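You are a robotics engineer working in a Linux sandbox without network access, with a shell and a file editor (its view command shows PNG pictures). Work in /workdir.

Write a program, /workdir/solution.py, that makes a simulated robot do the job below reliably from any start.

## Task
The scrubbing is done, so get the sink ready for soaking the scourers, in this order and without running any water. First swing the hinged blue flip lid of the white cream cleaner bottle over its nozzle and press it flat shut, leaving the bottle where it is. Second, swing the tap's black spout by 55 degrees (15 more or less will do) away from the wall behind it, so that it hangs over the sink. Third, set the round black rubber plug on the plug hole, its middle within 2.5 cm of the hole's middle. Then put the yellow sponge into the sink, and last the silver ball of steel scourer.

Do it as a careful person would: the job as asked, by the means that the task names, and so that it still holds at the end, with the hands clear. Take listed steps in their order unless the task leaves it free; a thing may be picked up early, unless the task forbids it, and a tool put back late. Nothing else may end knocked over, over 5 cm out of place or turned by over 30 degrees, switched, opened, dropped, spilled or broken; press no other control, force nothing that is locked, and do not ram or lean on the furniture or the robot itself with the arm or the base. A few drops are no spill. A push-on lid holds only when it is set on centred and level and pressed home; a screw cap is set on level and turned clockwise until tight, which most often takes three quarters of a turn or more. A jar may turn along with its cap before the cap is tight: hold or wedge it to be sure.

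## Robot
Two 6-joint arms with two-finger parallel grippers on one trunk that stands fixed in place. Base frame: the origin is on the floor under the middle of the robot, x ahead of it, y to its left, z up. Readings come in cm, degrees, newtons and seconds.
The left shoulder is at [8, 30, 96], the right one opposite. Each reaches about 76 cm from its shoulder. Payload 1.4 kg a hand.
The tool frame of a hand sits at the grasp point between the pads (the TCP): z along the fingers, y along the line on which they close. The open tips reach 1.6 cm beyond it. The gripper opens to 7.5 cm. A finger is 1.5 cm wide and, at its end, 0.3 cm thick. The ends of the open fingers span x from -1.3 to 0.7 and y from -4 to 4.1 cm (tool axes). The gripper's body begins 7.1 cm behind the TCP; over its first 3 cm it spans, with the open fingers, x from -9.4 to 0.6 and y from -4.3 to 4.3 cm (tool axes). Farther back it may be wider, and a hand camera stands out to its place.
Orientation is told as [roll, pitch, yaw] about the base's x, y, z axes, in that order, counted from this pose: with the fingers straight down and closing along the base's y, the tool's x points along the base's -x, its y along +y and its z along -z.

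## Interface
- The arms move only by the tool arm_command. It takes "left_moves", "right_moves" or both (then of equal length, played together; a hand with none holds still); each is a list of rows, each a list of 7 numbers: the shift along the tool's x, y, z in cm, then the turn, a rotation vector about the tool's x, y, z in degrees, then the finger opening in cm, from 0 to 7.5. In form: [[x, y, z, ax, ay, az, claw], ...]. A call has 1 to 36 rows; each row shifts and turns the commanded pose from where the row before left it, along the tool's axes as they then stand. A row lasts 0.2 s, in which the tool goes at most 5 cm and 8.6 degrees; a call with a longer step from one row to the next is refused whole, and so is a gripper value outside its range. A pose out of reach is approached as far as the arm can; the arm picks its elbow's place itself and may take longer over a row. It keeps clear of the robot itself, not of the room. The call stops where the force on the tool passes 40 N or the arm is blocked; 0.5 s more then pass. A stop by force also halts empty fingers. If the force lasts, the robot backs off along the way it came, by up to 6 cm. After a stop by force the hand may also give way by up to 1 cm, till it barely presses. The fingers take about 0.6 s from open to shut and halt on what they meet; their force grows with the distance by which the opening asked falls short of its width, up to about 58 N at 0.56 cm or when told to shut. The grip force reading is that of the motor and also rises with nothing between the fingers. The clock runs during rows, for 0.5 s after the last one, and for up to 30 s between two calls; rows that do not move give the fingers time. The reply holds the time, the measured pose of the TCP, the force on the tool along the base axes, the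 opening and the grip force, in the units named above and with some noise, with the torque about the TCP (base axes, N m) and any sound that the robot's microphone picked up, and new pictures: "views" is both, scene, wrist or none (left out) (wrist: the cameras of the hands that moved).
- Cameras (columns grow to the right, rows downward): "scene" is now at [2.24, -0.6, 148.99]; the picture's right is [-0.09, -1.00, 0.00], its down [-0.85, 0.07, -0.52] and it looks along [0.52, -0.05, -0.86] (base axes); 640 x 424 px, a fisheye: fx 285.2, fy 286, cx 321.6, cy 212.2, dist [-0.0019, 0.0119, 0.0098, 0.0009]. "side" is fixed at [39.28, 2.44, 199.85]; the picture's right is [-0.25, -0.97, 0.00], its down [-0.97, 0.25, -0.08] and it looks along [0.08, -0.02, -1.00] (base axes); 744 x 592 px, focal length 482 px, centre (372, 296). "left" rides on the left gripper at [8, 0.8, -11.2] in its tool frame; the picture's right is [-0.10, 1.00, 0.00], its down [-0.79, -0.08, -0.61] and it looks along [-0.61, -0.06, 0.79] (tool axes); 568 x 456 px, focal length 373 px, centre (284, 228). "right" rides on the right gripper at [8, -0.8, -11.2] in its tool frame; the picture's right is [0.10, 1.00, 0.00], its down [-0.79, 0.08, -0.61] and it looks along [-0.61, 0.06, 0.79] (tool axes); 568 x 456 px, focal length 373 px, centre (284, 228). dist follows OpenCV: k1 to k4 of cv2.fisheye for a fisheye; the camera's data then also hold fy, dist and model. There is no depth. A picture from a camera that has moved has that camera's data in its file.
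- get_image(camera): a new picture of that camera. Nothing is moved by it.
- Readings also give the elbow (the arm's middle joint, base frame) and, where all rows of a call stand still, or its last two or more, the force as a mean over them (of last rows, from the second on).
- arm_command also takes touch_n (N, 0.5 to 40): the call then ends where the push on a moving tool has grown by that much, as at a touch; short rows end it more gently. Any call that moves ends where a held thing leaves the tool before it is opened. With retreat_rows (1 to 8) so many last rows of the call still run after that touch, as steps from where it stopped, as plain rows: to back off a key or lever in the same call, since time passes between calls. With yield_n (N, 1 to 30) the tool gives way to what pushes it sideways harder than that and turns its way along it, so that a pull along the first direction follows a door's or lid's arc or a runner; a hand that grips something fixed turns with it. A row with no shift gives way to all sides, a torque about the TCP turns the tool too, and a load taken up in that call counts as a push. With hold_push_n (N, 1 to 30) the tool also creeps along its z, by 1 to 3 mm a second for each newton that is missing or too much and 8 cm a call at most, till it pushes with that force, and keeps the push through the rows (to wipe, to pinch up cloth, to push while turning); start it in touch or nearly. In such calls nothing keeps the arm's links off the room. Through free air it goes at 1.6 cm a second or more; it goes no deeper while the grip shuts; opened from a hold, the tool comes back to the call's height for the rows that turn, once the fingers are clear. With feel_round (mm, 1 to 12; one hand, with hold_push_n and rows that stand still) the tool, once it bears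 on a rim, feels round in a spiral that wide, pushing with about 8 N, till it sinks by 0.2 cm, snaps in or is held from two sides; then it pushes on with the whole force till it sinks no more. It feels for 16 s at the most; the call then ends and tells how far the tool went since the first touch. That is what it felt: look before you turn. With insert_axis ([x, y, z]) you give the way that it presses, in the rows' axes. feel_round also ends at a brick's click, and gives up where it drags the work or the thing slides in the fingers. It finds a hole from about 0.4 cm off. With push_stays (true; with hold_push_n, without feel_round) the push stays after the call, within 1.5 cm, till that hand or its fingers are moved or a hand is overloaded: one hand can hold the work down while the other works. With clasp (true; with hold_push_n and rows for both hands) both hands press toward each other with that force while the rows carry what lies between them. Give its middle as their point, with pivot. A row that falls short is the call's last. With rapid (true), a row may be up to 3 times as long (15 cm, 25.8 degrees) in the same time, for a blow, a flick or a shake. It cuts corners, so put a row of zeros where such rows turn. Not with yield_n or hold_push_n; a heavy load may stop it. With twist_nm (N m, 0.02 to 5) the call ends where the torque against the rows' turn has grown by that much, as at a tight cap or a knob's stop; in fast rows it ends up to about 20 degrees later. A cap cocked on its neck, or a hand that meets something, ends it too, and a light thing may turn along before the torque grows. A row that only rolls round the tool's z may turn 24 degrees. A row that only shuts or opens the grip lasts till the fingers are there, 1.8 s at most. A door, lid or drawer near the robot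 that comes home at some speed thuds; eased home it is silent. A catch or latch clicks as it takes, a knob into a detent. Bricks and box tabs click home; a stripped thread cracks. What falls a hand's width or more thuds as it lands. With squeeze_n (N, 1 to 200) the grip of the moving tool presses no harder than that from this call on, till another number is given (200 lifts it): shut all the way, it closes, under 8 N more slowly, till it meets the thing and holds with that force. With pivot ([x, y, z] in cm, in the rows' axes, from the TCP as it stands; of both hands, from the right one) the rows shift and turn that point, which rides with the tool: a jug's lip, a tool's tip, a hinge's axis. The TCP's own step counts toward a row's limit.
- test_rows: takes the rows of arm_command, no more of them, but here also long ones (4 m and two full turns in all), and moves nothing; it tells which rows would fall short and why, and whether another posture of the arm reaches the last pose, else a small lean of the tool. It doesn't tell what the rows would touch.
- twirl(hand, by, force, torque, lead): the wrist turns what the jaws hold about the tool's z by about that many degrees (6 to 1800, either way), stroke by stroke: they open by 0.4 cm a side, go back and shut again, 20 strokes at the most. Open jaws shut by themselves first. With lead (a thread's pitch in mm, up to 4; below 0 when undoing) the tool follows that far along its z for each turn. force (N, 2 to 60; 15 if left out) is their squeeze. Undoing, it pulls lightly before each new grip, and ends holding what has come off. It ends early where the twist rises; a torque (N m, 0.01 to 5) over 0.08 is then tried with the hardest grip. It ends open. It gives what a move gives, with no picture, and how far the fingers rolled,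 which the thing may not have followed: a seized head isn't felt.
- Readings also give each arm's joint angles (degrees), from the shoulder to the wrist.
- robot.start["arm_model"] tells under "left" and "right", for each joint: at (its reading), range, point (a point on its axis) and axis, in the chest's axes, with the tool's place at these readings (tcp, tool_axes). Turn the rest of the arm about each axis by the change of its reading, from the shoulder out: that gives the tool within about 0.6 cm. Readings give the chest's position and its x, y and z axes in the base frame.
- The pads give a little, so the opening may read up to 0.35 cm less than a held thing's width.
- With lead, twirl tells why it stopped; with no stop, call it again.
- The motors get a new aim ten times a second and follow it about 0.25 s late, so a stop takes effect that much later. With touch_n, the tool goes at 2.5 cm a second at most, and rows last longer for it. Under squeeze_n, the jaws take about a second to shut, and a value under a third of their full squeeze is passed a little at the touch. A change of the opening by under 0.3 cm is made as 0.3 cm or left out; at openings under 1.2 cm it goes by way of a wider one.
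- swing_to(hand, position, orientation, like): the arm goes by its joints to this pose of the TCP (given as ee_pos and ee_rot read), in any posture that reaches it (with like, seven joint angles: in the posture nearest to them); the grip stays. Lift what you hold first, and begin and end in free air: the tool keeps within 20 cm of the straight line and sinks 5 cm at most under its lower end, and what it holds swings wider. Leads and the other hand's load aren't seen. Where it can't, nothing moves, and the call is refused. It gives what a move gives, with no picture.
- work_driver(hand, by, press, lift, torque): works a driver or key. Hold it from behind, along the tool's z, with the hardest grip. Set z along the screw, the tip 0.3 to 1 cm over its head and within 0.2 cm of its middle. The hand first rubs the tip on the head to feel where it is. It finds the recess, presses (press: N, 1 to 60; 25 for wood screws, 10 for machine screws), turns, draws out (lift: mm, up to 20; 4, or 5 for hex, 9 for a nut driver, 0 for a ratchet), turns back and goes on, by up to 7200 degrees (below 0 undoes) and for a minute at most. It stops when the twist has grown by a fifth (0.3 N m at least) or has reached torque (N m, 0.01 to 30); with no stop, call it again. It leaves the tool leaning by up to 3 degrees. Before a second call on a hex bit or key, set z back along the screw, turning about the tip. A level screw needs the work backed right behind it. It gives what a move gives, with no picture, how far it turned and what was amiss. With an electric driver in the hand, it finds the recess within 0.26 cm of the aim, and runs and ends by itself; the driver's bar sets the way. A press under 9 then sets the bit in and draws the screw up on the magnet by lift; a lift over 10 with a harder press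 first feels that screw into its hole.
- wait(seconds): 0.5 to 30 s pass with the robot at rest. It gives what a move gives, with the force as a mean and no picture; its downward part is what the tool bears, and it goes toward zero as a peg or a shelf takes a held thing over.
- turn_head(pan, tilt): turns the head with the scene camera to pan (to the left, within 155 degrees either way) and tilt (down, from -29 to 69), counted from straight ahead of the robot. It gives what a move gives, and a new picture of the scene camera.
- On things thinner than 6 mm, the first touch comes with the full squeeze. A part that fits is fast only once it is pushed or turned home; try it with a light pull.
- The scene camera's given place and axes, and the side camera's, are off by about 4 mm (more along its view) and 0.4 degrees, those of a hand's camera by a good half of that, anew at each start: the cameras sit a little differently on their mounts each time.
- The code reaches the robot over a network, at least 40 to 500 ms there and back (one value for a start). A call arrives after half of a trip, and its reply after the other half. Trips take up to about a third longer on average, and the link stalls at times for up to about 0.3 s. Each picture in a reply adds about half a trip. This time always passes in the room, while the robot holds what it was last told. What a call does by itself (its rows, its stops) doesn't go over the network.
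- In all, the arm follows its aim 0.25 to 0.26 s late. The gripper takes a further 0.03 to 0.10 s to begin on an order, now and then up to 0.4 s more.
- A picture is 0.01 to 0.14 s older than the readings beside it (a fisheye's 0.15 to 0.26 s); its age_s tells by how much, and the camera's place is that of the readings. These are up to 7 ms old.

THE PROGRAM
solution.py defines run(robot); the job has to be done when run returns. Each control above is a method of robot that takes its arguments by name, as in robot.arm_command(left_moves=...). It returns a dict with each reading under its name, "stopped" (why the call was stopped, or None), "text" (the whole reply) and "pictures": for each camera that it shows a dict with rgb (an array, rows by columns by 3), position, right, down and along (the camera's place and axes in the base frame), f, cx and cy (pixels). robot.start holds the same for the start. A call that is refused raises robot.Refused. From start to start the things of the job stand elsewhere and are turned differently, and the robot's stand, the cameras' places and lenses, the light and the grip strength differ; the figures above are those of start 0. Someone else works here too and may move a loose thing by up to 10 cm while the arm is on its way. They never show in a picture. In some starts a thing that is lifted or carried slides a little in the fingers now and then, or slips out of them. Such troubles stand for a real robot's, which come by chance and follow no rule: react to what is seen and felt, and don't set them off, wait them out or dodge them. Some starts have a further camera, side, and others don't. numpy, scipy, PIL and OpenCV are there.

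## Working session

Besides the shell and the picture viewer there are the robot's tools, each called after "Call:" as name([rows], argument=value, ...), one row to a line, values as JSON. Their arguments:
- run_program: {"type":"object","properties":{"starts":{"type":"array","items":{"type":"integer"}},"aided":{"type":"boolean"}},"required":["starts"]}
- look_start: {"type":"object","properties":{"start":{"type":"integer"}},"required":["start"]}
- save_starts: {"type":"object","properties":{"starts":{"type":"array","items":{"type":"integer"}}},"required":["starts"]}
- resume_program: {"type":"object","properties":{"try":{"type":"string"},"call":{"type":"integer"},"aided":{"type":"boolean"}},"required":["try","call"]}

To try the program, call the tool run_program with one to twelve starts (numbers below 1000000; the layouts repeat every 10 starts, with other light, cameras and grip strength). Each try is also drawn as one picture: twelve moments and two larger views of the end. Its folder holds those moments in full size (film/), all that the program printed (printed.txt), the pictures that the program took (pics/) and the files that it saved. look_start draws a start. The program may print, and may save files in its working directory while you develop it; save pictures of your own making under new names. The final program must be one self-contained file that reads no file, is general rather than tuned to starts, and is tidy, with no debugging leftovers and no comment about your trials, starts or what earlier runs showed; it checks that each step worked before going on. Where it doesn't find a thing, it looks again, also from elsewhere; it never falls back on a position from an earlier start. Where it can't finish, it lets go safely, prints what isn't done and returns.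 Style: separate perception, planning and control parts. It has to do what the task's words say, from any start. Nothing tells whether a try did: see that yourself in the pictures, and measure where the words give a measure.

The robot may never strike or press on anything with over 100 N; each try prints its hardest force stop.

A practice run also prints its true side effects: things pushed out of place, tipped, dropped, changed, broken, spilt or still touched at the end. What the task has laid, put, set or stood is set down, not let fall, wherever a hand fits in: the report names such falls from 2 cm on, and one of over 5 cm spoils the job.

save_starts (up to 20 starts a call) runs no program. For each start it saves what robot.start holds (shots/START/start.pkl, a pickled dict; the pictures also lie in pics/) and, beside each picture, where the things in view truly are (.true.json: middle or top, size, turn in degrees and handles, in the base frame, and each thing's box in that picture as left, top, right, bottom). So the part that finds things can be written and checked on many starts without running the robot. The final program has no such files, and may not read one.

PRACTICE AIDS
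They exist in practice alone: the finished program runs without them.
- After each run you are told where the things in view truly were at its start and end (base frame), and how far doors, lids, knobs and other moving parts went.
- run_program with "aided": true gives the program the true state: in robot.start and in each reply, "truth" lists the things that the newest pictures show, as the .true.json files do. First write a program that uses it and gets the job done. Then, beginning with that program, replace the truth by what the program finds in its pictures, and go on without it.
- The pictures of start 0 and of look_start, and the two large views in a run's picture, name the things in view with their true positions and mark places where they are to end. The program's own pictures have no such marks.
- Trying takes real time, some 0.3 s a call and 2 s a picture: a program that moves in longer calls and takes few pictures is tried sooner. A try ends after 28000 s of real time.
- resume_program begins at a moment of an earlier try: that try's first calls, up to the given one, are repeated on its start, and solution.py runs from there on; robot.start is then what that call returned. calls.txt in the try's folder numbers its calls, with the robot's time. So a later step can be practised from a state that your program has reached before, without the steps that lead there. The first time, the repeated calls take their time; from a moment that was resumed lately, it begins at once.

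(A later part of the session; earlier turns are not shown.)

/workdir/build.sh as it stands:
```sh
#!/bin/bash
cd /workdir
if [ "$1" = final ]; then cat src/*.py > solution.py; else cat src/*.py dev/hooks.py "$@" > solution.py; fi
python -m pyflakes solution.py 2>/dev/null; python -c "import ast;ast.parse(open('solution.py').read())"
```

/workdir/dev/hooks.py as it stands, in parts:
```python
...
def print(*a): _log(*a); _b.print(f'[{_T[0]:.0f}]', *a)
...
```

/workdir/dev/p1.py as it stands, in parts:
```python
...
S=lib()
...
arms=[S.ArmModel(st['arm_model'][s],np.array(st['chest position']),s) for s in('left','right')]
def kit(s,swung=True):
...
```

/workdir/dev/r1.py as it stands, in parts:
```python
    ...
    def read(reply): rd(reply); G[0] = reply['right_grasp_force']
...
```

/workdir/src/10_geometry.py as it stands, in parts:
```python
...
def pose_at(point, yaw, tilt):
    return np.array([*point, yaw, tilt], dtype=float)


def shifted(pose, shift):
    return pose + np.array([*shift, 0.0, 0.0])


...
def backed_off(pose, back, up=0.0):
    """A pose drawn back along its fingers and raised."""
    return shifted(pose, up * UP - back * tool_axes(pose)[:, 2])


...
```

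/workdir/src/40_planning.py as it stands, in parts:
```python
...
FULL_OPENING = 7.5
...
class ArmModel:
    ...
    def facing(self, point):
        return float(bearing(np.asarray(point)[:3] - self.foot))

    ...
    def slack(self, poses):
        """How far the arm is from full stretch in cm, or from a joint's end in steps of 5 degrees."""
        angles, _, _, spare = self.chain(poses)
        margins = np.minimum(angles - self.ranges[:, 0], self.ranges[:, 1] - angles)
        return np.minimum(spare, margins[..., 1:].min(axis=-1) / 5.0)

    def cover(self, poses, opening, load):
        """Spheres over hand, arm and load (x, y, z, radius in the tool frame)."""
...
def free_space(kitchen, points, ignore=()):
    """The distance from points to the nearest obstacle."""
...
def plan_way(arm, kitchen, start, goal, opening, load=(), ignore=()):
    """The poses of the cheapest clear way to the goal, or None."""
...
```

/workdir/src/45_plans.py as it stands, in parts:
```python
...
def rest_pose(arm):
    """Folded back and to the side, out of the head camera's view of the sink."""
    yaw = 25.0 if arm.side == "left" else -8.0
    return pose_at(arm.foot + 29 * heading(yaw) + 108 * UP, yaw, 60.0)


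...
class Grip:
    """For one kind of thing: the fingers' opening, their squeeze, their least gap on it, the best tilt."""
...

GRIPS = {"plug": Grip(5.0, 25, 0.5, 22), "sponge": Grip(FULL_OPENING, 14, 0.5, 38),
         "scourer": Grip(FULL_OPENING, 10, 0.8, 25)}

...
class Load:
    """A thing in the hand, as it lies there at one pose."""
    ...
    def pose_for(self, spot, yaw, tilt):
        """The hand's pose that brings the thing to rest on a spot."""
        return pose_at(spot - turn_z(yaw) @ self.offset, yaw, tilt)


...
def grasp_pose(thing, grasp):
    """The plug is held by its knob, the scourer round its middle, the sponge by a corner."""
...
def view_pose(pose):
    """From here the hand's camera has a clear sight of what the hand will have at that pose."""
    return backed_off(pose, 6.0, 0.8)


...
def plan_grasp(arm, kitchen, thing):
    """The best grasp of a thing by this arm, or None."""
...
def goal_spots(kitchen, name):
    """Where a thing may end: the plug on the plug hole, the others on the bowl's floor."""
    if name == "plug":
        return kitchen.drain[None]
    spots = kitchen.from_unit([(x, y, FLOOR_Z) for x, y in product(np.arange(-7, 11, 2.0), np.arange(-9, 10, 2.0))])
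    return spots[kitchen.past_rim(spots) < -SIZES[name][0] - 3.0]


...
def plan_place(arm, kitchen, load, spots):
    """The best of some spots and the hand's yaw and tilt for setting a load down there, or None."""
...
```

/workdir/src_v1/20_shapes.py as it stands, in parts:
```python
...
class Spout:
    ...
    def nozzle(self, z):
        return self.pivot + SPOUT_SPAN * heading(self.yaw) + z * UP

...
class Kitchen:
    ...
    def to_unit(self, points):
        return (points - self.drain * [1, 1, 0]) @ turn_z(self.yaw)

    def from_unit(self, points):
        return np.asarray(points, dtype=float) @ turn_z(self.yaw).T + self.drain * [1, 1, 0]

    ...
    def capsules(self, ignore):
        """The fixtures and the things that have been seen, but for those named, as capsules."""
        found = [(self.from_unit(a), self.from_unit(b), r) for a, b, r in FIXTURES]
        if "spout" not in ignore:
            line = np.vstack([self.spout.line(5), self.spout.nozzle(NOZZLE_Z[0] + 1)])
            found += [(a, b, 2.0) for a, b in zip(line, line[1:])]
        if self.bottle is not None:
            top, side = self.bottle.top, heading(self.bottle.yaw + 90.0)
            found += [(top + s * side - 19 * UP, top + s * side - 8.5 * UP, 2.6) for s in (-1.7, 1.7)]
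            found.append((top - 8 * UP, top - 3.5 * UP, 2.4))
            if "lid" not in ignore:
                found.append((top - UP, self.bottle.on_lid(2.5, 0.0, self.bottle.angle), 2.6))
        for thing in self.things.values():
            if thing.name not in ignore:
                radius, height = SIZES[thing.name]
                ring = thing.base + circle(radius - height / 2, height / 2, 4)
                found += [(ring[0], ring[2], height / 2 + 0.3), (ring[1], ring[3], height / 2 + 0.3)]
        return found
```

```bash
cd /workdir && cat src/60_job.py dev/hooks.py dev/p1.py
```

```text
# ======================================================================================
# The job
# ======================================================================================

BOTTLE_TOLERANCE = 1.2
SPOUT_SWING, SPOUT_TOLERANCE = 55.0, 7.0
PLUG_AIM, PLUG_TOLERANCE = 1.3, 2.0     # from the hole's middle: when it is set, and at the end
ATTEMPTS = 8


def first_found(find, cameras):
    """What a finder sees in the first picture in which it sees anything, or None."""
    return next((found for found in map(find, cameras) if found is not None), None)


class Job:
    """Each step either ends with a check that it worked, or raises a Mishap and is tried anew."""

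    def __init__(self, robot):
        self.hands = {side: Hand(robot, side) for side in ("left", "right")}
        self.arms = [hand.arm for hand in self.hands.values()]
        self.overview = Overview(robot, self.hands.values())
        self.kitchen = None
        self.spout_goal = None
        self.drain_view = None          # a pose of the right hand, and the plug hole as seen from it
        self.drain_seen = None
        self.load = None

    # ---- finding things ----

    def views(self):
        """Pictures from the head and the room, and then from a hand that is held over the unit."""
        yield from self.overview.views()
        hand = self.hands["right"]
        for target in self.kitchen.from_unit([(-6, 0, FLOOR_Z), (-14, 28, COUNTER_Z), (0, 28, COUNTER_Z)]):
            pose = plan_lookout(hand.arm, self.kitchen, target)
            if pose is not None:
                self.travel(hand, pose)
                camera = hand.look()
                yield camera.shrunk(5.0 / camera.pixels_per_cm(target))

    def survey(self):
        """Brings the places of the loose things up to date, as far as the head's camera shows them."""
        camera = next(self.overview.views())
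        self.kitchen.bottle = self.kitchen.bottle or find_bottle(camera, self.kitchen)
        found = {name: find(camera, self.kitchen) for name, find in FINDERS.items()}
        self.kitchen.things.update({name: thing for name, thing in found.items() if thing})
        return found

    def locate(self, what, find):
        found = first_found(lambda camera: find(camera, self.kitchen), self.views())
        if found is None:
            raise Mishap(f"the {what} is in none of the pictures")
        return found

    def locate_thing(self, name):
        self.kitchen.things[name] = self.survey()[name] or self.locate(name, FINDERS[name])
        return self.kitchen.things[name]

    @staticmethod
    def inspect(hand, what, fit, *expected):
        """A close look with the hand's camera at something that should lie before it."""
        found = first_found(lambda _: fit(hand.look(), *expected), range(2))
        if found is None:
            raise Mishap(f"the hand's camera doesn't show the {what} where it was")
        return found

    # ---- getting about ----

    def travel(self, hand, goal, opening=None):
        """Goes to a pose by a clear way; the fingers are set first."""
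        if opening is not None and opening != hand.opening:
            hand.set_fingers(opening)
        load = (self.load.spheres, (self.load.name,)) if self.load else ()
        way = plan_way(hand.arm, self.kitchen, hand.pose, goal, max(hand.gap, 3.0), *load)
        if way is None:
            raise Mishap("there is no clear way for the arm")
        hand.follow(way, 1.8 if self.load else 2.5)

    def park(self):
        """Takes both hands out of the way; a hand that is hemmed in first draws back."""
        for hand in self.hands.values():
            for _ in range(4):
                if pose_gap(hand.pose, rest_pose(hand.arm)) < 4.0:
                    break
                try:
                    self.travel(hand, rest_pose(hand.arm))
                except Mishap:
                    hand.follow([backed_off(hand.goal, 2.5, 1.5)], 1.0)

    def let_go(self):
        """After a mishap: lowers a load onto what lies beneath it, and opens the fingers."""
        for hand in self.hands.values():
            if hand.holding and self.load:
                with suppress(Mishap):
                    hand.lower(free_drop(self.kitchen, self.load, hand.pose))
            if hand.holding:
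                hand.set_fingers(FULL_OPENING)
        self.load = None

    # ---- the steps ----

    def get_ready(self):
        self.kitchen = first_found(find_unit, self.overview.views())
        if self.kitchen is None:
            raise Mishap("the sink is in none of the pictures")
        self.survey()
        self.park()
        self.kitchen = first_found(find_unit, self.overview.views()) or self.kitchen
        self.survey()
        for hand in self.hands.values():
            if not hand.calibrate():
                hand.follow([rest_pose(hand.arm) + [0, 0, 0, 0, 15]])
                hand.calibrate()
        away_from_wall = np.sign(wrap(self.kitchen.yaw + 180.0 - self.kitchen.spout.yaw))
        self.spout_goal = self.kitchen.spout.yaw + SPOUT_SWING * away_from_wall

    def fold_lid(self, hand, bottle, poses):
        """Pushes the lid over in short strokes, and gives way as soon as the bottle goes along."""
        passed = [poses["beside"], poses["behind"]]
        hand.reach(poses["behind"], 0.5)
        sweep = poses["sweep"]
        for stroke in ([(poses["behind"] + sweep[0]) / 2], sweep[:2], sweep[2:4], sweep[4:6]):
            hand.follow(stroke, 0.5)
            seen = fit_bottle(hand.look(), bottle)
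            if seen is None or apart(seen.top, bottle.top) > BOTTLE_TOLERANCE:
                hand.follow(passed[::-1], 0.5)
                raise Mishap("the bottle's cap doesn't stay in its place")
            passed += stroke
        hand.follow(sweep[6:], 0.5)

    def shut_lid(self):
        bottle = self.kitchen.bottle = self.locate("cleaner", find_bottle)
        plan = plan_lid(self.arms, self.kitchen)
        if plan is None:
            raise Mishap("the lid is out of reach")
        hand, stance = self.hands[plan[0]], plan[1:]
        self.travel(hand, lid_poses(bottle, *stance)["view"], FULL_OPENING)
        bottle = self.inspect(hand, "cap", fit_bottle, bottle)
        hand.clicked = False
        for depth in (1.2, 1.6, 2.0):
            hand.follow([lid_poses(bottle, *stance)["beside"]], 1.2)
            if bottle.angle > 70.0:
                bottle = self.inspect(hand, "cap", fit_bottle, bottle)
            poses = lid_poses(bottle, *stance)
            self.fold_lid(hand, bottle, poses)
            while not hand.clicked and hand.goal[2] > poses["sweep"][-1][2] - depth:
                hand.move_by(-0.3 * UP)
            hand.follow([*poses["clear"], poses["view"]], 1.2)
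            bottle = self.inspect(hand, "cap", fit_bottle, bottle)
            self.kitchen.bottle.angle = bottle.angle
            if bottle.angle < (12.0 if hand.clicked else 3.0 if depth == 2.0 else 0.0):
                return
        raise Mishap(f"the lid still stands {bottle.angle:.0f} degrees open")

    def spout_error(self):
        self.kitchen.spout = self.locate("spout", find_spout)
        return wrap(self.spout_goal - self.kitchen.spout.yaw)

    def swing_spout(self):
        swing = self.spout_error()
        if abs(swing) < SPOUT_TOLERANCE:
            return
        spout, plan = self.kitchen.spout, plan_spout(self.arms, self.kitchen, swing)
        if plan is None:
            raise Mishap("the spout is out of reach")
        hand, poses = self.hands[plan[0]], spout_poses(spout, swing, *plan[1:])
        self.travel(hand, backed_off(poses[0], 7.0), 6.0)
        for back in (3.5, 0.0):
            error = self.inspect(hand, "nozzle", fit_nozzle, spout) - spout.nozzle(np.mean(NOZZLE_Z))
            spout = replace(spout, pivot=spout.pivot + error)
            poses = spout_poses(spout, swing, *plan[1:])
            hand.reach(backed_off(poses[0], back), 0.3)
        hand.set_fingers(0.0, 20)
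        try:
            if abs(hand.gap - 2 * NOZZLE_RADIUS) > 0.8:
                raise Mishap("the fingers didn't shut on the nozzle")
            hand.follow(poses[1:], 1.0)
        finally:
            self.kitchen.spout.yaw += wrap(bearing(hand.pose[:3] - spout.pivot) - spout.yaw)
            hand.set_fingers(6.0)
            hand.follow([backed_off(hand.goal, 7.0)], 1.2)
        self.park()
        swing = self.spout_error()
        if abs(swing) >= SPOUT_TOLERANCE:
            raise Mishap(f"the spout is still {abs(swing):.0f} degrees from its goal")

    def pick(self, thing, grasp):
        """Looks anew at each stage of the approach, since the thing may have been moved."""
        hand, name = self.hands[grasp.side], thing.name
        grip, fit = GRIPS[name], FITTERS[name]
        self.travel(hand, view_pose(grasp_pose(thing, grasp)), grip.opening)
        thing = self.inspect(hand, name, fit, thing, 3.0)
        hand.reach(entry_pose(grasp_pose(thing, grasp)), 0.4)
        thing = self.inspect(hand, name, fit, thing, 1.5)
        pose = grasp_pose(thing, grasp)
        hand.reach(entry_pose(pose), 0.3)
        hand.reach(pose, 0.25, 0.6)
        if apart(self.inspect(hand, name, fit, thing, 1.5).base, thing.base) > 1.3:
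            raise Mishap(f"the {name} is no longer between the fingers")
        hand.set_fingers(0.0, grip.squeeze)
        self.load = Load(thing, hand.pose)
        self.check_hold(hand)
        hand.move_by((LIFT + 0.5) * UP, 0.8)
        self.check_hold(hand)
        return hand

    def check_hold(self, hand):
        if hand.gap < GRIPS[self.load.name].least_gap:
            raise Mishap(f"the fingers have no firm hold of the {self.load.name}")

    def put(self, hand, spots, error):
        """Sets the load down on one of the spots; `error` is how far off the hand finds them."""
        load = self.load
        plan = plan_place(hand.arm, self.kitchen, load, spots)
        if plan is None:
            raise Mishap(f"there is no room to set the {load.name} down")
        spot, yaw, tilt = plan
        pose = load.pose_for(spot + error, yaw, tilt)
        self.travel(hand, shifted(pose, LIFT * UP))
        hand.reach(shifted(pose, 1.5 * UP), 0.3)
        if not hand.holding:
            raise Mishap(f"the {load.name} has left the fingers")
        hand.lower(1.7)
        hand.set_fingers(GRIPS[load.name].opening)
        self.load = None
        self.kitchen.things[load.name] = Thing(load.name, spot)
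        hand.follow([entry_pose(hand.goal), view_pose(hand.goal)], 0.8)

    def transfer(self, thing):
        """Takes a thing to its goal; one that only the left hand reaches is first brought nearer."""
        plan = plan_transfer(self.arms, self.kitchen, thing)
        if plan is None:
            raise Mishap(f"the {thing.name} is out of reach")
        grasp, direct = plan
        hand = self.pick(thing, grasp)
        if direct:
            self.put(hand, goal_spots(self.kitchen, thing.name), self.drain_seen - self.kitchen.drain)
        else:
            self.put(hand, counter_spots(self.kitchen, thing.name), np.zeros(3))
            raise Mishap(f"the {thing.name} had to be brought nearer to the right hand")

    def sight_drain(self):
        """Finds the plug hole with the right hand's camera, while nothing covers it."""
        hand, drain = self.hands["right"], self.kitchen.drain
        self.drain_view = backed_off(pose_at(drain + UP, hand.arm.facing(drain) + 20.0, 30.0), 9.0)
        self.travel(hand, self.drain_view, FULL_OPENING)
        hand.reach(self.drain_view, 0.3)
        self.drain_seen = self.inspect(hand, "plug hole", fit_drain, drain)
        self.park()

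    def plug_error(self):
        """How far the plug's middle is from the hole's, both seen from the same pose."""
        hand = self.hands["right"]
        self.travel(hand, self.drain_view, FULL_OPENING)
        hand.reach(self.drain_view, 0.3)
        plug = self.inspect(hand, "plug", fit_plug, Thing("plug", self.drain_seen + 0.5 * UP), 3.0)
        return apart(plug.base, self.drain_seen)

    def set_plug(self):
        if self.drain_seen is None:
            self.sight_drain()
        self.transfer(self.locate_thing("plug"))
        error = self.plug_error()
        if error > PLUG_AIM:
            raise Mishap(f"the plug lies {error:.1f} cm beside the hole")

    def lay_in_sink(self, name):
        self.transfer(self.locate_thing(name))
        self.park()
        if not self.kitchen.in_bowl(self.locate_thing(name)):
            raise Mishap(f"the {name} lies outside the sink")

    def carry_out(self, step):
        """Tries a step until it works; tells whether it did."""
        for _ in range(ATTEMPTS):
            try:
                if self.kitchen:
                    self.park()
                step()
                return True
            except Mishap as mishap:
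                print(f"Starting the step anew: {mishap}")
                self.let_go()
        return False


def run(robot):
    job = Job(robot)
    steps = [("find the sink", job.get_ready),
             ("shut the cleaner's lid", job.shut_lid),
             ("swing the spout over the sink", job.swing_spout),
             ("set the plug on the plug hole", job.set_plug),
             ("put the sponge into the sink", partial(job.lay_in_sink, "sponge")),
             ("put the steel scourer into the sink", partial(job.lay_in_sink, "scourer"))]
    while steps and job.carry_out(steps[0][1]):
        del steps[0]
    if job.kitchen:
        with suppress(Mishap):
            job.park()
    print("Not done: " + "; ".join(words for words, _ in steps) if steps else "All done.")


# ---------------- development hooks ----------------
import pickle as _pk, sys as _sys
np.set_printoptions(precision=2, suppress=True, linewidth=200)
_D = []; _T = [0.0]; _Q = []; _L = []
import builtins as _b
def _log(*a): _L.append(' '.join(str(x) for x in a))
def print(*a): _log(*a); _b.print(f'[{_T[0]:.0f}]', *a)
_search = search
def search(*a, **k):
    r = _search(*a, **k); _Q.append(round(r[1], 2)); return r
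def _short(r):
    if isinstance(r, Thing): return f"{r.base} yaw {r.yaw:.0f}{' F' if r.flipped else ''}"
    if isinstance(r, Bottle): return f"{r.top} yaw {r.yaw:.0f} angle {r.angle:.1f}"
    if isinstance(r, Spout): return f"{r.pivot} yaw {r.yaw:.1f}"
    if isinstance(r, Kitchen): return f"{r.drain} yaw {r.yaw:.1f} spout {_short(r.spout)}"
    return str(r)
def _wrap(name):
    f = globals()[name]
    def g(*a, **k):
        _Q.clear(); r = f(*a, **k)
        _log(f"  [{_T[0]:.0f}] {name} -> {_short(r)} q={_Q[-2:]}")
        if isinstance(a[0], Camera):
            c = a[0]
            _D.append((name, dict(c.__dict__, rgb=c.rgb.astype(np.uint8)), [_plain(x) for x in a[1:]], _plain(r), _T[0]))
        return r
    globals()[name] = g
    for table in (FINDERS, FITTERS):
        for key in table:
            if table[key] is f: table[key] = g
def _plain(x):
    if isinstance(x, (Thing, Bottle, Spout, Kitchen)): return (type(x).__name__, {k: _plain(v) for k, v in x.__dict__.items()})
    if isinstance(x, dict): return {k: _plain(v) for k, v in x.items()}
    return copy(x)
for _n in "find_unit find_spout find_bottle find_plug find_sponge find_scourer fit_fingers fit_bottle fit_nozzle fit_plug fit_sponge fit_scourer fit_drain plan_lid plan_spout plan_transfer plan_place plan_lookout".split(): _wrap(_n)
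_rd = Hand._read
def _read(self, reply):
    _rd(self, reply); _T[0] = reply['t']
    extra = [l for l in reply.get('text', '').split('\n') if any(w in l.lower() for w in ('sound', 'click', 'thud', 'reach', 'stop'))]
    _log(f"[{reply['t']:.0f}] {self.side} {self.pose} short {self.shortfall if hasattr(self, 'goal') else ''} gap {self.gap} grip {reply[self.side + '_grasp_force']} F {reply[self.side + '_wrist_force']} {reply.get('stopped') or ''} {extra or ''}")
Hand._read = _read
_run = run
def run(robot):
    try: _run(robot)
    finally: _pk.dump(_D, open('fits.pkl', 'wb')); open('log.txt', 'w').write('\n'.join(_L) + '\n')
import sys,time; sys.path.insert(0,'dev')
from data import *
S=lib()
st=pickle.load(open('shots/0/start.pkl','rb'))
arms=[S.ArmModel(st['arm_model'][s],np.array(st['chest position']),s) for s in('left','right')]
def kit(s,swung=True):
    st=pickle.load(open(f'shots/{s}/start.pkl','rb'))
    import json
    T={}
    for f in glob.glob(f'shots/{s}/pics/*.true.json'):
        j=json.load(open(f))
        for x in (j if isinstance(j,list) else j.get('things',j)): T[x['name']]=x
    d=np.array(T['plug hole']['top']); sp=T['tap spout']; b=T['cream cleaner']
    K=S.Kitchen(d,0.,S.Spout(np.array(sp['pivot'])*[1,1,0],-153. if swung else -98.),S.Bottle(np.array([*b['centre'][:2],106.6]),0,0 if swung else 120))
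    K.things={'plug':S.Thing('plug',np.array(T['sink plug']['centre'])-1.1*S.UP),'scourer':S.Thing('scourer',np.array(T['steel scourer']['centre'])-1.7*S.UP),'sponge':S.Thing('sponge',np.array(T['sponge']['centre'])-1.2*S.UP)}
    return K
if __name__=='__main__':
  for s in range(10):
    K=kit(s); print(s,'drain',K.drain,'lid',S.plan_lid(arms,kit(s,False)))
    for n in('plug','sponge','scourer'):
        t=K.things[n]; t0=time.time(); out=[]
        for arm in arms[::-1]:
            g=S.plan_grasp(arm,K,t)
            if g is None: out.append(None); continue
            L=S.Load(t,S.grasp_pose(t,g)); p=S.plan_place(arm,K,L,S.goal_spots(K,n))
            w=p and S.plan_way(arm,K,S.shifted(S.grasp_pose(t,g),4*S.UP),S.shifted(L.pose_for(*p),4*S.UP),3,L.spheres,(n,))
            out.append((round(g.yaw),g.tilt,g.corner,p and (K.to_unit(p[0])[:2],round(p[1]),p[2]),w and len(w)))
            if arm.side=='right': pr=p
        print('  ',n,t.base,out,'%.1f'%(time.time()-t0)); t.base=pr[0]
```

```bash
cd /workdir && ./build.sh && cat dev/data.py && time python dev/p1.py
```

```text
import pickle,glob,os,sys,numpy as np,cv2
np.set_printoptions(precision=2,suppress=True,linewidth=170)
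def lib(*extra):
    ns={'__name__':'sol'}
    import types
    m=types.ModuleType('sol'); sys.modules['sol']=m
    for f in sorted(glob.glob('/workdir/src/*.py'))+list(extra): exec(compile(open(f).read(),f,'exec'),m.__dict__)
    return m
def items(*tags,pat='*'):
    for f in sorted(glob.glob(f'/workdir/runs/{pat}/data.pkl')):
        for tag,pic,rd,T in pickle.load(open(f,'rb')):
            if tag in tags: yield f.split('/')[-2],tag,pic,rd,T
def sheet(ims,n,out,sc=1.):
    ims=[cv2.resize(np.ascontiguousarray(i).astype(np.uint8),None,fx=sc,fy=sc,interpolation=cv2.INTER_AREA if sc<1 else cv2.INTER_CUBIC) for i in ims]
    H=max(i.shape[0] for i in ims); W=max(i.shape[1] for i in ims)
    ims=[np.pad(i if i.ndim==3 else np.dstack([i]*3),((0,H-i.shape[0]),(0,W-i.shape[1]),(0,0))) for i in ims]
    while len(ims)%n: ims.append(np.zeros_like(ims[0]))
    cv2.imwrite(out,np.vstack([np.hstack(ims[i:i+n]) for i in range(0,len(ims),n)])[...,::-1])
def label(im,s):
    im=np.ascontiguousarray(im).astype(np.uint8).copy(); cv2.putText(im,s,(3,14),0,0.5,(255,255,0),1); return im
from scipy.spatial.transform import Rotation
def mount(side):
    ms=[]
    for s in [0,1,2,3,4,5,6,7,8,9]:
        st=pickle.load(open(f'/workdir/shots/{s}/start.pkl','rb')); p=st['pictures'][side]
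        R=Rotation.from_euler('xyz',st[side+'_ee_rot'],degrees=True).as_matrix()@np.diag([-1.,1,-1])
        ms.append(np.vstack([(np.array(p['position'])-st[side+'_ee_pos'])@R,np.array([p['right'],p['down'],p['along']])@R]))
    m=np.mean(ms,0); u,_,v=np.linalg.svd(m[1:]); return m[0],u@v
MOUNT={s:mount(s) for s in('left','right')}
def tool_of(p,side):
    A=np.array([p['right'],p['down'],p['along']]); o,M=MOUNT[side]
    R=A.T@M
    return np.array(p['position'])-R@o,R
LOG=[]
def report(name,*v):
    if len(v)==2 and isinstance(v[0],np.ndarray) and v[0].size>100:
        s,p=v; i=np.argmax(s); far=np.linalg.norm(p[:,:3]-p[i,:3],axis=1)>5; j=np.argmax(np.where(far,s,-9)); v=(s[i],s[j],p[j,:3].round(0))
    LOG.append(name+' '+' '.join(str(np.round(x,2)) for x in v))
def log():
    s=' | '.join(LOG); LOG.clear(); return s
0 drain [ 56.5 -23.7  71.8] lid ('right', 90.0, 82)
   plug [40.7  0.8 86.4] [(42, 22, 0, (array([0., 0.]), 37, 25), 3), (-55, 22, 0, None, None)] 1.9
   sponge [58.3  8.6 86.8] [(32, 42, 0, (array([ 9., -9.]), -33, 40), 3), (25, 42, 0, None, None)] 1.9
   scourer [37.5  9.5 86. ] [(51, 30, 0, (array([9., 5.]), 41, 40), 3), (12, 38, 0, None, None)] 2.7
1 drain [ 56.5 -18.7  71.8] lid ('right', 90.0, 89)
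   plug [46.9 17.3 86.4] [(64, 46, 0, (array([0., 0.]), 43, 45), 3), (-17, 10, 0, None, None)] 1.4
   sponge [58.3 13.6 86.8] [(32, 50, 0, (array([9., 9.]), 49, 50), 3), (32, 38, 0, (array([9., 7.]), -20, 55), 2)] 2.4
   scourer [37.5 14.5 86. ] [(55, 30, 0, (array([ 7., -9.]), 2, 30), 3), (19, 34, 0, (array([-7., -5.]), -66, 55), 4)] 3.7
2 drain [ 61.5 -23.7  71.8] lid ('right', 90.0, 89)
   plug [44.   1.4 86.4] [(55, 22, 0, (array([0., 0.]), 36, 25), 2), (-67, 22, 0, None, None)] 1.5
   sponge [63.3  8.6 86.8] [(32, 50, 0, (array([9., 9.]), 43, 50), 3), (-3, 34, 1, None, None)] 1.7
   scourer [42.5  9.5 86. ] [(62, 26, 0, (array([ 5., -9.]), -3, 35), 3), (16, 38, 0, None, None)] 2.6
3 drain [ 61.5 -28.8  71.8] lid ('right', 90.0, 82)
   plug [47.3 -2.  86.4] [(49, 22, 0, (array([0., 0.]), 31, 25), 3), (-53, 26, 0, None, None)] 1.7
   sponge [63.3  3.6 86.8] [(32, 46, 0, (array([ 9., -9.]), -22, 45), 3), (-3, 38, 1, None, None)] 1.8
   scourer [42.5  4.5 86. ] [(58, 26, 0, (array([-5., -9.]), -54, 25), 4), (10, 38, 0, None, None)] 2.8
4 drain [ 56.5 -23.7  71.8] lid ('right', 90.0, 82)
   plug [48.1  9.7 86.4] [(28, 38, 0, (array([0., 0.]), 37, 35), 3), (-11, 18, 0, None, None)] 1.5
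   sponge [58.3  8.6 86.8] [(32, 42, 0, (array([ 9., -9.]), -33, 40), 3), (25, 42, 0, None, None)] 1.9
   scourer [37.5  9.5 86. ] [(51, 30, 0, (array([9., 5.]), 41, 40), 3), (12, 38, 0, None, None)] 2.6
5 drain [ 61.5 -28.8  71.8] lid ('right', 90.0, 82)
   plug [52.   0.7 86.4] [(34, 30, 0, (array([0., 0.]), 31, 30), 3), (-32, 30, 0, None, None)] 1.3
   sponge [63.3  3.6 86.8] [(32, 46, 0, (array([ 9., -9.]), -22, 45), 3), (-3, 38, 1, None, None)] 1.7
   scourer [42.5  4.5 86. ] [(58, 26, 0, (array([-5., -9.]), -54, 25), 4), (10, 38, 0, None, None)] 3.0
6 drain [ 56.5 -18.7  71.8] lid ('right', 90.0, 89)
   plug [47.2 17.8 86.4] [(64, 50, 0, (array([0., 0.]), 43, 45), 3), (-1, 10, 0, None, None)] 1.5
   sponge [58.3 13.6 86.8] [(32, 50, 0, (array([9., 9.]), 49, 50), 3), (32, 38, 0, (array([9., 7.]), -20, 55), 2)] 2.3
   scourer [37.5 14.5 86. ] [(55, 30, 0, (array([ 7., -9.]), 2, 30), 3), (19, 34, 0, (array([-7., -5.]), -66, 55), 4)] 3.3
7 drain [ 56.5 -23.7  71.8] lid ('right', 90.0, 82)
   plug [39.7  1.8 86.4] [(73, 22, 0, (array([0., 0.]), 37, 25), 3), (-55, 22, 0, None, None)] 1.8
   sponge [58.3  8.6 86.8] [(32, 42, 0, (array([ 9., -9.]), -33, 40), 3), (25, 42, 0, None, None)] 1.9
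   scourer [37.5  9.5 86. ] [(51, 30, 0, (array([9., 5.]), 41, 40), 3), (12, 38, 0, None, None)] 2.7
8 drain [ 61.5 -28.8  71.8] lid ('right', 90.0, 82)
   plug [50.9  0.4 86.4] [(49, 30, 0, (array([0., 0.]), 31, 30), 3), (-33, 26, 0, None, None)] 1.4
   sponge [63.3  3.6 86.8] [(32, 46, 0, (array([ 9., -9.]), -22, 45), 3), (-3, 38, 1, None, None)] 1.7
   scourer [42.5  4.5 86. ] [(58, 26, 0, (array([-5., -9.]), -54, 25), 4), (10, 38, 0, None, None)] 2.7
9 drain [ 61.5 -18.7  71.8] lid ('right', 80.0, 96)
   plug [48.6  9.3 86.4] [(58, 38, 0, (array([0., 0.]), 42, 35), 3), (-41, 22, 0, None, None)] 1.5
   sponge [63.3 13.6 86.8] [(32, 58, 0, (array([9., 9.]), 47, 55), 3), (25, 46, 0, None, None)] 1.8
   scourer [42.5 14.5 86. ] [(51, 34, 0, (array([ 5., -9.]), 2, 35), 3), (7, 38, 0, None, None)] 2.5
real	1m14.700s
user	1m8.917s
sys	0m5.895s
```

```bash
cd /workdir && cat dev/p4.py dev/p3.py; cat runs/015_start3/printed.txt | tail -20; ls runs/015_start3; cat dev/fits.py
```

```text
import sys; sys.path.insert(0,'dev')
from p1 import *
K=kit(3); K.spout=S.Spout(np.array([83.78,-11.19,0]),-148.8); K.drain=np.array([61.45,-28.82,71.9])
K.things['plug'].base=np.array([62.1,-29.1,72.3]); K.things['sponge'].base=np.array([71.7,-19.5,72.7])
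arm=arms[1]; t=S.Thing('scourer',np.array([41.93,5.66,87.02])); L=S.Load(t,np.array([41.96,5.54,89.7,43.5,26.1]))
rest=S.rest_pose(arm)
for a,b,ld,op in [(rest,np.array([39.87,2.27,94.72,43.4,26.3]),(),7.5),(np.array([41.85,5.34,94.33,43.54,25.9]),np.array([57.57,-19.36,79.49,56.28,24.8]),(L.spheres,('scourer',)),3.26),(np.array([56.17,-21.33,81.35,56.46,24.6]),rest,(),7.5)]:
    w=[a]+S.plan_way(arm,K,a,b,op,*ld); print(np.array(w))
    for p,q in zip(w,w[1:]):
        for u in np.linspace(0,1,5):
            P=p*(1-u)+q*u; c,r=arm.cover(P,op,())
            n=K.spout.nozzle(0); d=np.linalg.norm(c-np.c_[np.tile(n[:2],(len(c),1)),np.clip(c[:,2],97.25,108)],axis=1)-r-1.4
            print('   ',P,'gap %.1f'%d.min(),d.argmin(),c[d.argmin()])
import sys; sys.path.insert(0,'dev')
from p1 import *
for s in (0,1,2,3,9):
    for d in [(0,0),(8,0),(-4,0),(0,8),(0,-8),(6,6)]:
        K=kit(s,False); K.bottle.top[:2]+=d
        out=[]
        for a in arms:
            p=S.plan_lid([a],K); out.append(p and (p[0],round(p[1]),p[2]))
        print(s,K.bottle.top,out,S.plan_lid(arms,K)[0] if any(out) else None)
[248] right [40.54  4.61 90.07 43.99 26.3 ] short [-0.   -0.1  -0.09] gap 7.51 grip 0.0 F [-0.7, -2.1, 1.6]  
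  [248] fit_scourer -> [41.93  5.66 87.02] yaw 0 q=[0.61, 1.35]
[250] right [39.93  3.58 90.21 43.5  26.1 ] short [-0.24 -0.06  0.01] gap 7.51 grip 0.0 F [2.4, 2.1, -0.5]  
[252] right [41.84  5.44 89.67 43.5  25.9 ] short [-0.13  0.01 -0.15] gap 7.51 grip 0.1 F [-4.9, -4.4, -1.7]  
  [252] fit_scourer -> [42.07  5.56 86.94] yaw 0 q=[0.69, 1.45]
[256] right [41.95  5.53 89.69 43.5  26.1 ] short [-0.24 -0.08 -0.17] gap 4.03 grip 6.2 F [-3.8, -4.0, 0.3]  
[257] right [41.96  5.54 89.7  43.5  26.1 ] short [-0.25 -0.09 -0.18] gap 4.03 grip 6.5 F [-4.6, -3.9, -0.6]  
[260] right [41.85  5.34 94.33 43.54 25.9 ] short [-0.14  0.11 -0.31] gap 3.26 grip 7.4 F [4.9, 3.9, 1.0]  
  [260] plan_place -> (array([ 56.66, -19.7 ,  72.3 ]), 56.491364998448546, 25) q=[]
[268] right [ 57.57 -19.36  79.49  56.28  24.8 ] short [ 0.03 -0.04  0.09] gap 3.26 grip 6.9 F [-10.4, -0.8, -0.1]  
[269] right [ 57.57 -19.41  77.09  56.3   24.9 ] short [ 0.03  0.01 -0.01] gap 3.26 grip 7.5 F [-3.8, 0.5, 1.4]  
[271] right [ 57.73 -19.38  76.41  56.22  25.1 ] short [-0.13 -0.02 -0.18] gap 3.26 grip 6.9 F [-1.0, 0.3, 1.7]  
[272] right [ 57.84 -19.39  76.05  56.27  25.3 ] short [-0.24 -0.01 -0.67] gap 3.26 grip 7.7 F [-1.1, 0.8, 3.9]  
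[274] right [ 57.89 -19.38  75.86  56.27  25.3 ] short [-0.29 -0.02 -0.48] gap 7.47 grip 0.1 F [0.2, 0.4, 2.7]  
[277] right [ 56.17 -21.33  81.35  56.46  24.6 ] short [ 0.03 -0.19  0.27] gap 7.47 grip 0.1 F [1.0, 0.8, -1.2]  
[282] right [ 34.52 -33.99 107.99  -8.05  60.2 ] short [ 0.21 -0.05  0.01] gap 7.47 grip 0.0 F [-0.1, 1.4, 1.3]  
  [282] find_plug -> [ 62.14 -29.14  72.3 ] yaw 0 q=[]
  [282] find_sponge -> [ 71.67 -19.44  72.7 ] yaw 2 q=[0.79, 0.78]
  [282] find_scourer -> [ 58.19 -18.84  72.3 ] yaw 0 q=[]
All done.
calls.txt
film
film.png
fits.pkl
pics
printed.txt
solution.py
import sys; sys.path.insert(0,'/workdir/dev')
from data import *
S=lib()
def unplain(x):
    if isinstance(x,tuple) and len(x)==2 and isinstance(x[0],str) and x[0] in('Thing','Bottle','Spout','Kitchen'):
        return getattr(S,x[0])(**{k:unplain(v) for k,v in x[1].items()})
    if isinstance(x,dict): return {k:unplain(v) for k,v in x.items()}
    return x
def fits(pat,*names):
    for f in sorted(glob.glob(f'/workdir/runs/{pat}/fits.pkl')):
        for name,c,args,r,t in pickle.load(open(f,'rb')):
            if name in names:
                cam=S.Camera.__new__(S.Camera); cam.__dict__.update(c); cam.rgb=cam.rgb.astype(np.float32)
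                yield f.split('/')[-2],name,cam,[unplain(a) for a in args],unplain(r),t
def draw(run,name,c,args,f,t,zoom=1):
    im=cv2.resize(c.rgb.astype(np.uint8),None,fx=zoom,fy=zoom,interpolation=cv2.INTER_CUBIC)
    def dots(P,col=(255,0,0)):
        for a in c.project(np.asarray(P)).reshape(-1,2): cv2.circle(im,tuple(int(round((v+.5)*zoom-.5)) for v in a),1,col,-1)
    if f is not None:
        if name.endswith('plug'): dots(f.base+S.circle(2.9,.3)); dots(f.base+S.circle(.92,2.65,10))
        if name.endswith('scourer'): dots(S.ball_rims(c,f.base[None]+[0,0,1.7]))
        if name.endswith('sponge'): [dots(x) for x in S.sponge_patches(c,f,f.lean)]
        if name.endswith('drain'): dots(f+S.circle(3.6))
        if name.endswith('nozzle'): dots(f+S.circle(1.3,-4.25,12)); dots(f+S.circle(1.4,4.25,12))
        if name.endswith('bottle'): [dots(x) for x in S.cap_patches(c,f)]
        if name.endswith('spout'): dots(f.line(19))
    return im
if __name__=='__main__':
    ims=[]
    for x in fits(sys.argv[1],*sys.argv[2].split(',')):
        lo,hi=(float(v) for v in (sys.argv[3].split(',') if len(sys.argv)>3 else (0,1e9)))
        if lo<=x[5]<=hi: ims.append(label(draw(*x)[:330],f'{x[0]} {x[1]} {x[5]:.0f}'))
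    sheet(ims[:20],4,'/workdir/tmp/m.png',0.85)
```

```bash
cd /workdir && python - <<'E'
import re
p='src/45_plans.py'; s=open(p).read()
s=s.replace("product(np.arange(-7, 11, 2.0), np.arange(-9, 10, 2.0))","product(np.arange(-7, 10, 2.0), np.arange(-7.5, 8, 2.5))")
s=s.replace('Grip(5.0, 25, 0.5, 22)','Grip(5.0, 25, 0.5, 30)').replace('Grip(FULL_OPENING, 10, 0.8, 25)','Grip(FULL_OPENING, 10, 0.8, 35)')
open(p,'w').write(s)
p='src/20_shapes.py'; s=open(p).read()
s=s.replace("found += [(a, b, 2.0) for a, b in zip(line, line[1:])]","found += [(a, b, 3.0) for a, b in zip(line, line[1:])]")
open(p,'w').write(s)
E
cat > dev/p5.py <<'E'
import sys; sys.path.insert(0,'dev')
from p1 import *
from multiprocessing import Pool
def gaps(arm,K,way,op,load=(),ign=()):
    P=np.vstack([np.linspace(a,b,12) for a,b in zip(way,way[1:])]); c,r=arm.cover(P,op,load)
    line=np.vstack([K.spout.line(9),K.spout.nozzle(97.25)]); pts=np.vstack([np.linspace(a,b,8) for a,b in zip(line,line[1:])])
    d=np.linalg.norm(c[:,:,None]-pts,axis=-1).min(-1)-r-1.4
    g=S.free_space(K,c,('spout',*ign))-r
    c0,r0=arm.cover(P,op,()); 
    big=r0>1.0
    return '%.1f/%.1f'%(d.min(),(S.free_space(K,c0,('spout',*ign))-r0)[:,big].min())
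def one(s):
    K=kit(s); arm=arms[1]; rest=S.rest_pose(arm); out=[]
    dv=S.backed_off(S.pose_at(K.drain+S.UP,arm.facing(K.drain)+20,30),9)
    w=S.plan_way(arm,K,rest,dv,7.5); out.append(f'{s} drainview {w and gaps(arm,K,[rest]+w,7.5)}')
    for n in('plug','sponge','scourer'):
        t=K.things[n]; g=S.plan_grasp(arm,K,t)
        if g is None: out.append(n+' None'); continue
        gp=S.grasp_pose(t,g); L=S.Load(t,gp); p=S.plan_place(arm,K,L,S.goal_spots(K,n)); op=S.GRIPS[n].opening
        if p is None: out.append(n+' no place'); continue
        pp=L.pose_for(*p); a=S.shifted(gp,4*S.UP); b=S.shifted(pp,4*S.UP)
        w0=S.plan_way(arm,K,rest,S.view_pose(gp),op); w=S.plan_way(arm,K,a,b,3,L.spheres,(n,)); t.base=p[0]
        w2=S.plan_way(arm,K,S.view_pose(pp),rest,op)
        out.append(f"{n} g({g.yaw:.0f},{g.tilt}) p({K.to_unit(p[0])[:2]},{p[1]:.0f},{p[2]}) slack {arm.slack(gp):.1f},{arm.slack(pp):.1f} to {w0 and gaps(arm,K,[rest]+w0+[gp],op,(),(n,))} carry {w and gaps(arm,K,[a]+w+[pp],3,L.spheres,(n,))} back {w2 and gaps(arm,K,[pp,S.view_pose(pp)]+w2,op,(),(n,))}")
    return '\n   '.join(out)
if __name__=='__main__':
    with Pool(os.cpu_count()) as P: print('\n'.join(P.map(one,range(10))))
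E
nproc; time OMP_NUM_THREADS=1 python dev/p5.py
```

```text
2
0 drainview 4.8/-0.2
   plug g(42,30) p([0. 0.],37,30) slack 11.6,10.0 to 15.1/3.1 carry 4.2/2.7 back 4.5/1.6
   sponge g(32,42) p([ 9.  -7.5],-16,40) slack 4.1,10.7 to 6.4/3.6 carry 3.5/1.5 back 6.5/1.5
   scourer g(51,38) p([7.  7.5],58,50) slack 12.1,5.5 to 20.4/3.3 carry 1.2/1.4 back 4.2/1.4
1 drainview 6.6/0.3
   plug g(64,46) p([0. 0.],43,45) slack 3.2,12.7 to 17.9/1.9 carry 4.8/2.6 back 8.1/1.0
   sponge g(32,50) p([9.  7.5],48,45) slack 4.3,5.7 to 8.7/2.0 carry 2.8/2.5 back 4.7/1.8
   scourer g(55,38) p([ 7.  -7.5],4,40) slack 8.4,8.4 to 19.3/3.3 carry 5.2/3.0 back 7.3/2.2
2 drainview None
   plug g(55,30) p([0. 0.],36,30) slack 9.1,5.1 to 18.1/3.2 carry 4.1/2.7 back 4.2/2.4
   sponge g(32,50) p([9.  7.5],42,50) slack 3.3,3.6 to 9.4/2.0 carry 3.4/1.2 back 5.7/0.9
   scourer g(47,38) p([ 7.  -7.5],-1,40) slack 9.1,3.5 to 19.4/3.3 carry 5.8/2.9 back 6.8/2.1
3 drainview None
   plug g(49,30) p([0. 0.],31,30) slack 8.6,5.4 to 17.8/2.2 carry 4.0/2.2 back 4.8/0.8
   sponge g(32,46) p([ 9.  -7.5],-21,45) slack 4.2,7.1 to 9.3/3.0 carry 4.2/2.4 back 5.8/0.6
   scourer g(43,38) p([7.  7.5],53,50) slack 12.4,1.6 to 20.2/3.3 carry 1.1/1.0 back 4.0/1.0
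4 drainview 4.8/-0.2
   plug g(28,38) p([0. 0.],37,35) slack 4.4,11.7 to 14.3/3.2 carry 4.8/1.8 back 5.6/1.8
   sponge g(32,42) p([ 9.  -7.5],-16,40) slack 4.1,10.7 to 6.4/3.6 carry 3.5/1.5 back 6.5/1.5
   scourer g(51,38) p([7.  7.5],58,50) slack 12.1,5.5 to 20.4/3.3 carry 1.2/1.4 back 4.2/1.4
5 drainview None
   plug g(34,30) p([0. 0.],31,30) slack 3.9,5.4 to 13.7/3.7 carry 4.0/2.2 back 4.8/0.8
   sponge g(32,46) p([ 9.  -7.5],-21,45) slack 4.2,7.1 to 9.3/3.0 carry 4.2/2.4 back 5.8/0.6
   scourer g(43,38) p([7.  7.5],53,50) slack 12.4,1.6 to 20.2/3.3 carry 1.1/1.0 back 4.0/1.0
6 drainview 6.6/0.3
   plug g(64,50) p([0. 0.],43,45) slack 4.2,12.7 to 18.0/2.0 carry 4.8/2.6 back 8.1/1.0
   sponge g(32,50) p([9.  7.5],48,45) slack 4.3,5.7 to 8.7/2.0 carry 2.8/2.5 back 4.7/1.8
   scourer g(55,38) p([ 7.  -7.5],4,40) slack 8.4,8.4 to 19.3/3.3 carry 5.2/3.0 back 7.3/2.2
7 drainview 4.8/-0.2
   plug g(58,30) p([0. 0.],37,30) slack 11.3,10.0 to 16.9/3.0 carry 4.2/2.7 back 4.5/1.6
   sponge g(32,42) p([ 9.  -7.5],-16,40) slack 4.1,10.7 to 6.4/3.6 carry 3.5/1.5 back 6.5/1.5
   scourer g(51,38) p([7.  7.5],58,50) slack 12.1,5.5 to 20.4/3.3 carry 1.2/1.4 back 4.2/1.4
8 drainview None
   plug g(49,30) p([0. 0.],31,30) slack 4.6,5.4 to 13.6/2.8 carry 4.0/2.2 back 4.8/0.8
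   sponge g(32,46) p([ 9.  -7.5],-21,45) slack 4.2,7.1 to 9.3/3.0 carry 4.2/2.4 back 5.8/0.6
   scourer g(43,38) p([7.  7.5],53,50) slack 12.4,1.6 to 20.2/3.3 carry 1.1/1.0 back 4.0/1.0
9 drainview 6.5/0.1
   plug g(58,38) p([0. 0.],42,35) slack 4.3,6.0 to 15.8/2.3 carry 5.2/2.5 back 5.4/2.5
   sponge g(32,58) p([9.  7.5],31,55) slack 3.4,6.5 to 8.8/-0.0 carry 3.5/-0.1 back 4.0/-0.1
   scourer g(51,38) p([ 7.  -7.5],3,40) slack 5.5,3.4 to 18.8/3.3 carry 5.4/2.4 back 7.2/2.2
real	1m14.013s
user	1m47.186s
sys	0m15.127s
```

```bash
cd /workdir && cat > dev/p6.py <<'E'
import sys; sys.path.insert(0,'dev')
from p1 import *
from itertools import product
arm=arms[1]
for s in (0,3,9):
    K=kit(s); K.things={}
    print('layout',s)
    for x in (9,6,3,0,-3,-6):
        row=[]
        for y in (9,6,3,0,-3,-6,-9):
            spot=K.from_unit([x,y,72.3+2.5])
            P=np.array([S.pose_at(spot,arm.facing(spot)+sk,t) for sk,t in product(range(-45,46,5),range(10,60,5))])
            def g(P):
                c,r=arm.cover(P,7.5,()); big=r>1.5
                return np.where(arm.slack(P)>1.5,(S.free_space(K,c)-r)[:,big].min(-1),-9)
            G=np.minimum(g(P),g(S.shifted(P,4*S.UP))); i=G.argmax()
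            row.append('%4.1f(%3.0f,%2.0f)'%(G[i],P[i,3]-arm.facing(spot),P[i,4]))
        print(x,' '.join(row))
E
OMP_NUM_THREADS=1 python dev/p6.py
```

```text
layout 0
9  0.8( 45,50)  2.0( 45,45)  3.2( 45,40)  4.2( 25,40)  5.1( 10,35)  5.4(-10,35)  3.8(-45,40)
6  1.0(-45,50)  1.8( 45,45)  3.2( 45,40)  4.3( 45,35)  5.6( 25,30)  5.7(  0,25)  3.8(-45,40)
3  1.2(-40,50)  1.6( 45,50)  2.9( 40,45)  4.4( 45,35)  5.5( 30,30)  5.8( -5,20)  3.6( 20,20)
0  1.1( -5,50)  1.6( 10,50)  2.9( 25,45)  4.6( 45,35)  4.9( 35,30)  5.8( 20,10)  3.9( 20,10)
-3  1.6( 25,50)  2.3( 30,45)  3.5( 45,40)  4.5( 45,35)  4.0( 45,20)  3.7(-45,15)  2.5(-45,30)
-6  1.9( 40,45)  2.9( 45,45)  2.4( 45,35)  2.3( 45,25)  2.4( 45,15)  1.5( 45,10)  0.7(-45,20)
layout 3
9  0.0(-35,55)  0.5( 30,50)  1.6( 25,50)  2.9( 15,45)  2.9(  0,45)  2.9(-20,45)  2.9(-20,45)
6  0.4(-40,50)  1.6( 45,50)  2.9( 35,45)  4.2( 30,40)  5.2( 15,35)  5.4( -5,35)  3.4(-30,40)
3  1.2(-40,50)  1.6( 40,50)  3.0( 45,40)  4.3( 45,35)  5.6( 30,30)  5.6( 20,30)  3.8(-40,40)
0  1.0(  0,50)  1.6( 15,50)  3.1( 45,40)  5.0( 45,35)  5.5( 40,25)  4.7(-35,25)  3.9(-40,40)
-3  1.6( 35,50)  2.7( 45,45)  3.7( 45,40)  3.7( 45,30)  3.9( 45,20)  4.0(-45,20)  3.4(-45,35)
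-6  2.1( 45,45)  1.5( 45,40)  1.3( 45,30)  1.6( 45,20)  2.2( 45,10)  2.1(-45,10)  1.4(-45,20)
layout 9
9 -2.0( 25,55)  0.3( 25,55)  1.6( 20,50)  2.7( 10,45)  2.9( -5,45)  2.9(-20,45)  2.9(-25,45)
6  0.3(-40,55)  1.6( 40,50)  2.9( 35,45)  3.9( 25,40)  4.2( 10,40)  5.4( -5,35)  3.4(  0,35)
3  1.2(-40,50)  1.6( 45,50)  2.9( 40,45)  4.2( 30,40)  5.4( 25,35)  5.6( 10,30)  3.5(  0,30)
0  1.2( -5,50)  1.6( 10,50)  2.9( 30,45)  4.3( 45,35)  4.9( 30,30)  3.8(-35,25)  3.6(-45,40)
-3  1.6( 25,50)  2.2( 25,45)  3.2( 45,40)  4.7( 45,35)  3.5( 45,20)  3.1(-45,15)  1.9(-45,30)
-6  2.1( 35,45)  2.9( 45,45)  3.2( 45,40)  2.8( 45,30)  2.4( 45,15)  1.6( 45,10)  0.4(-45,15)
```

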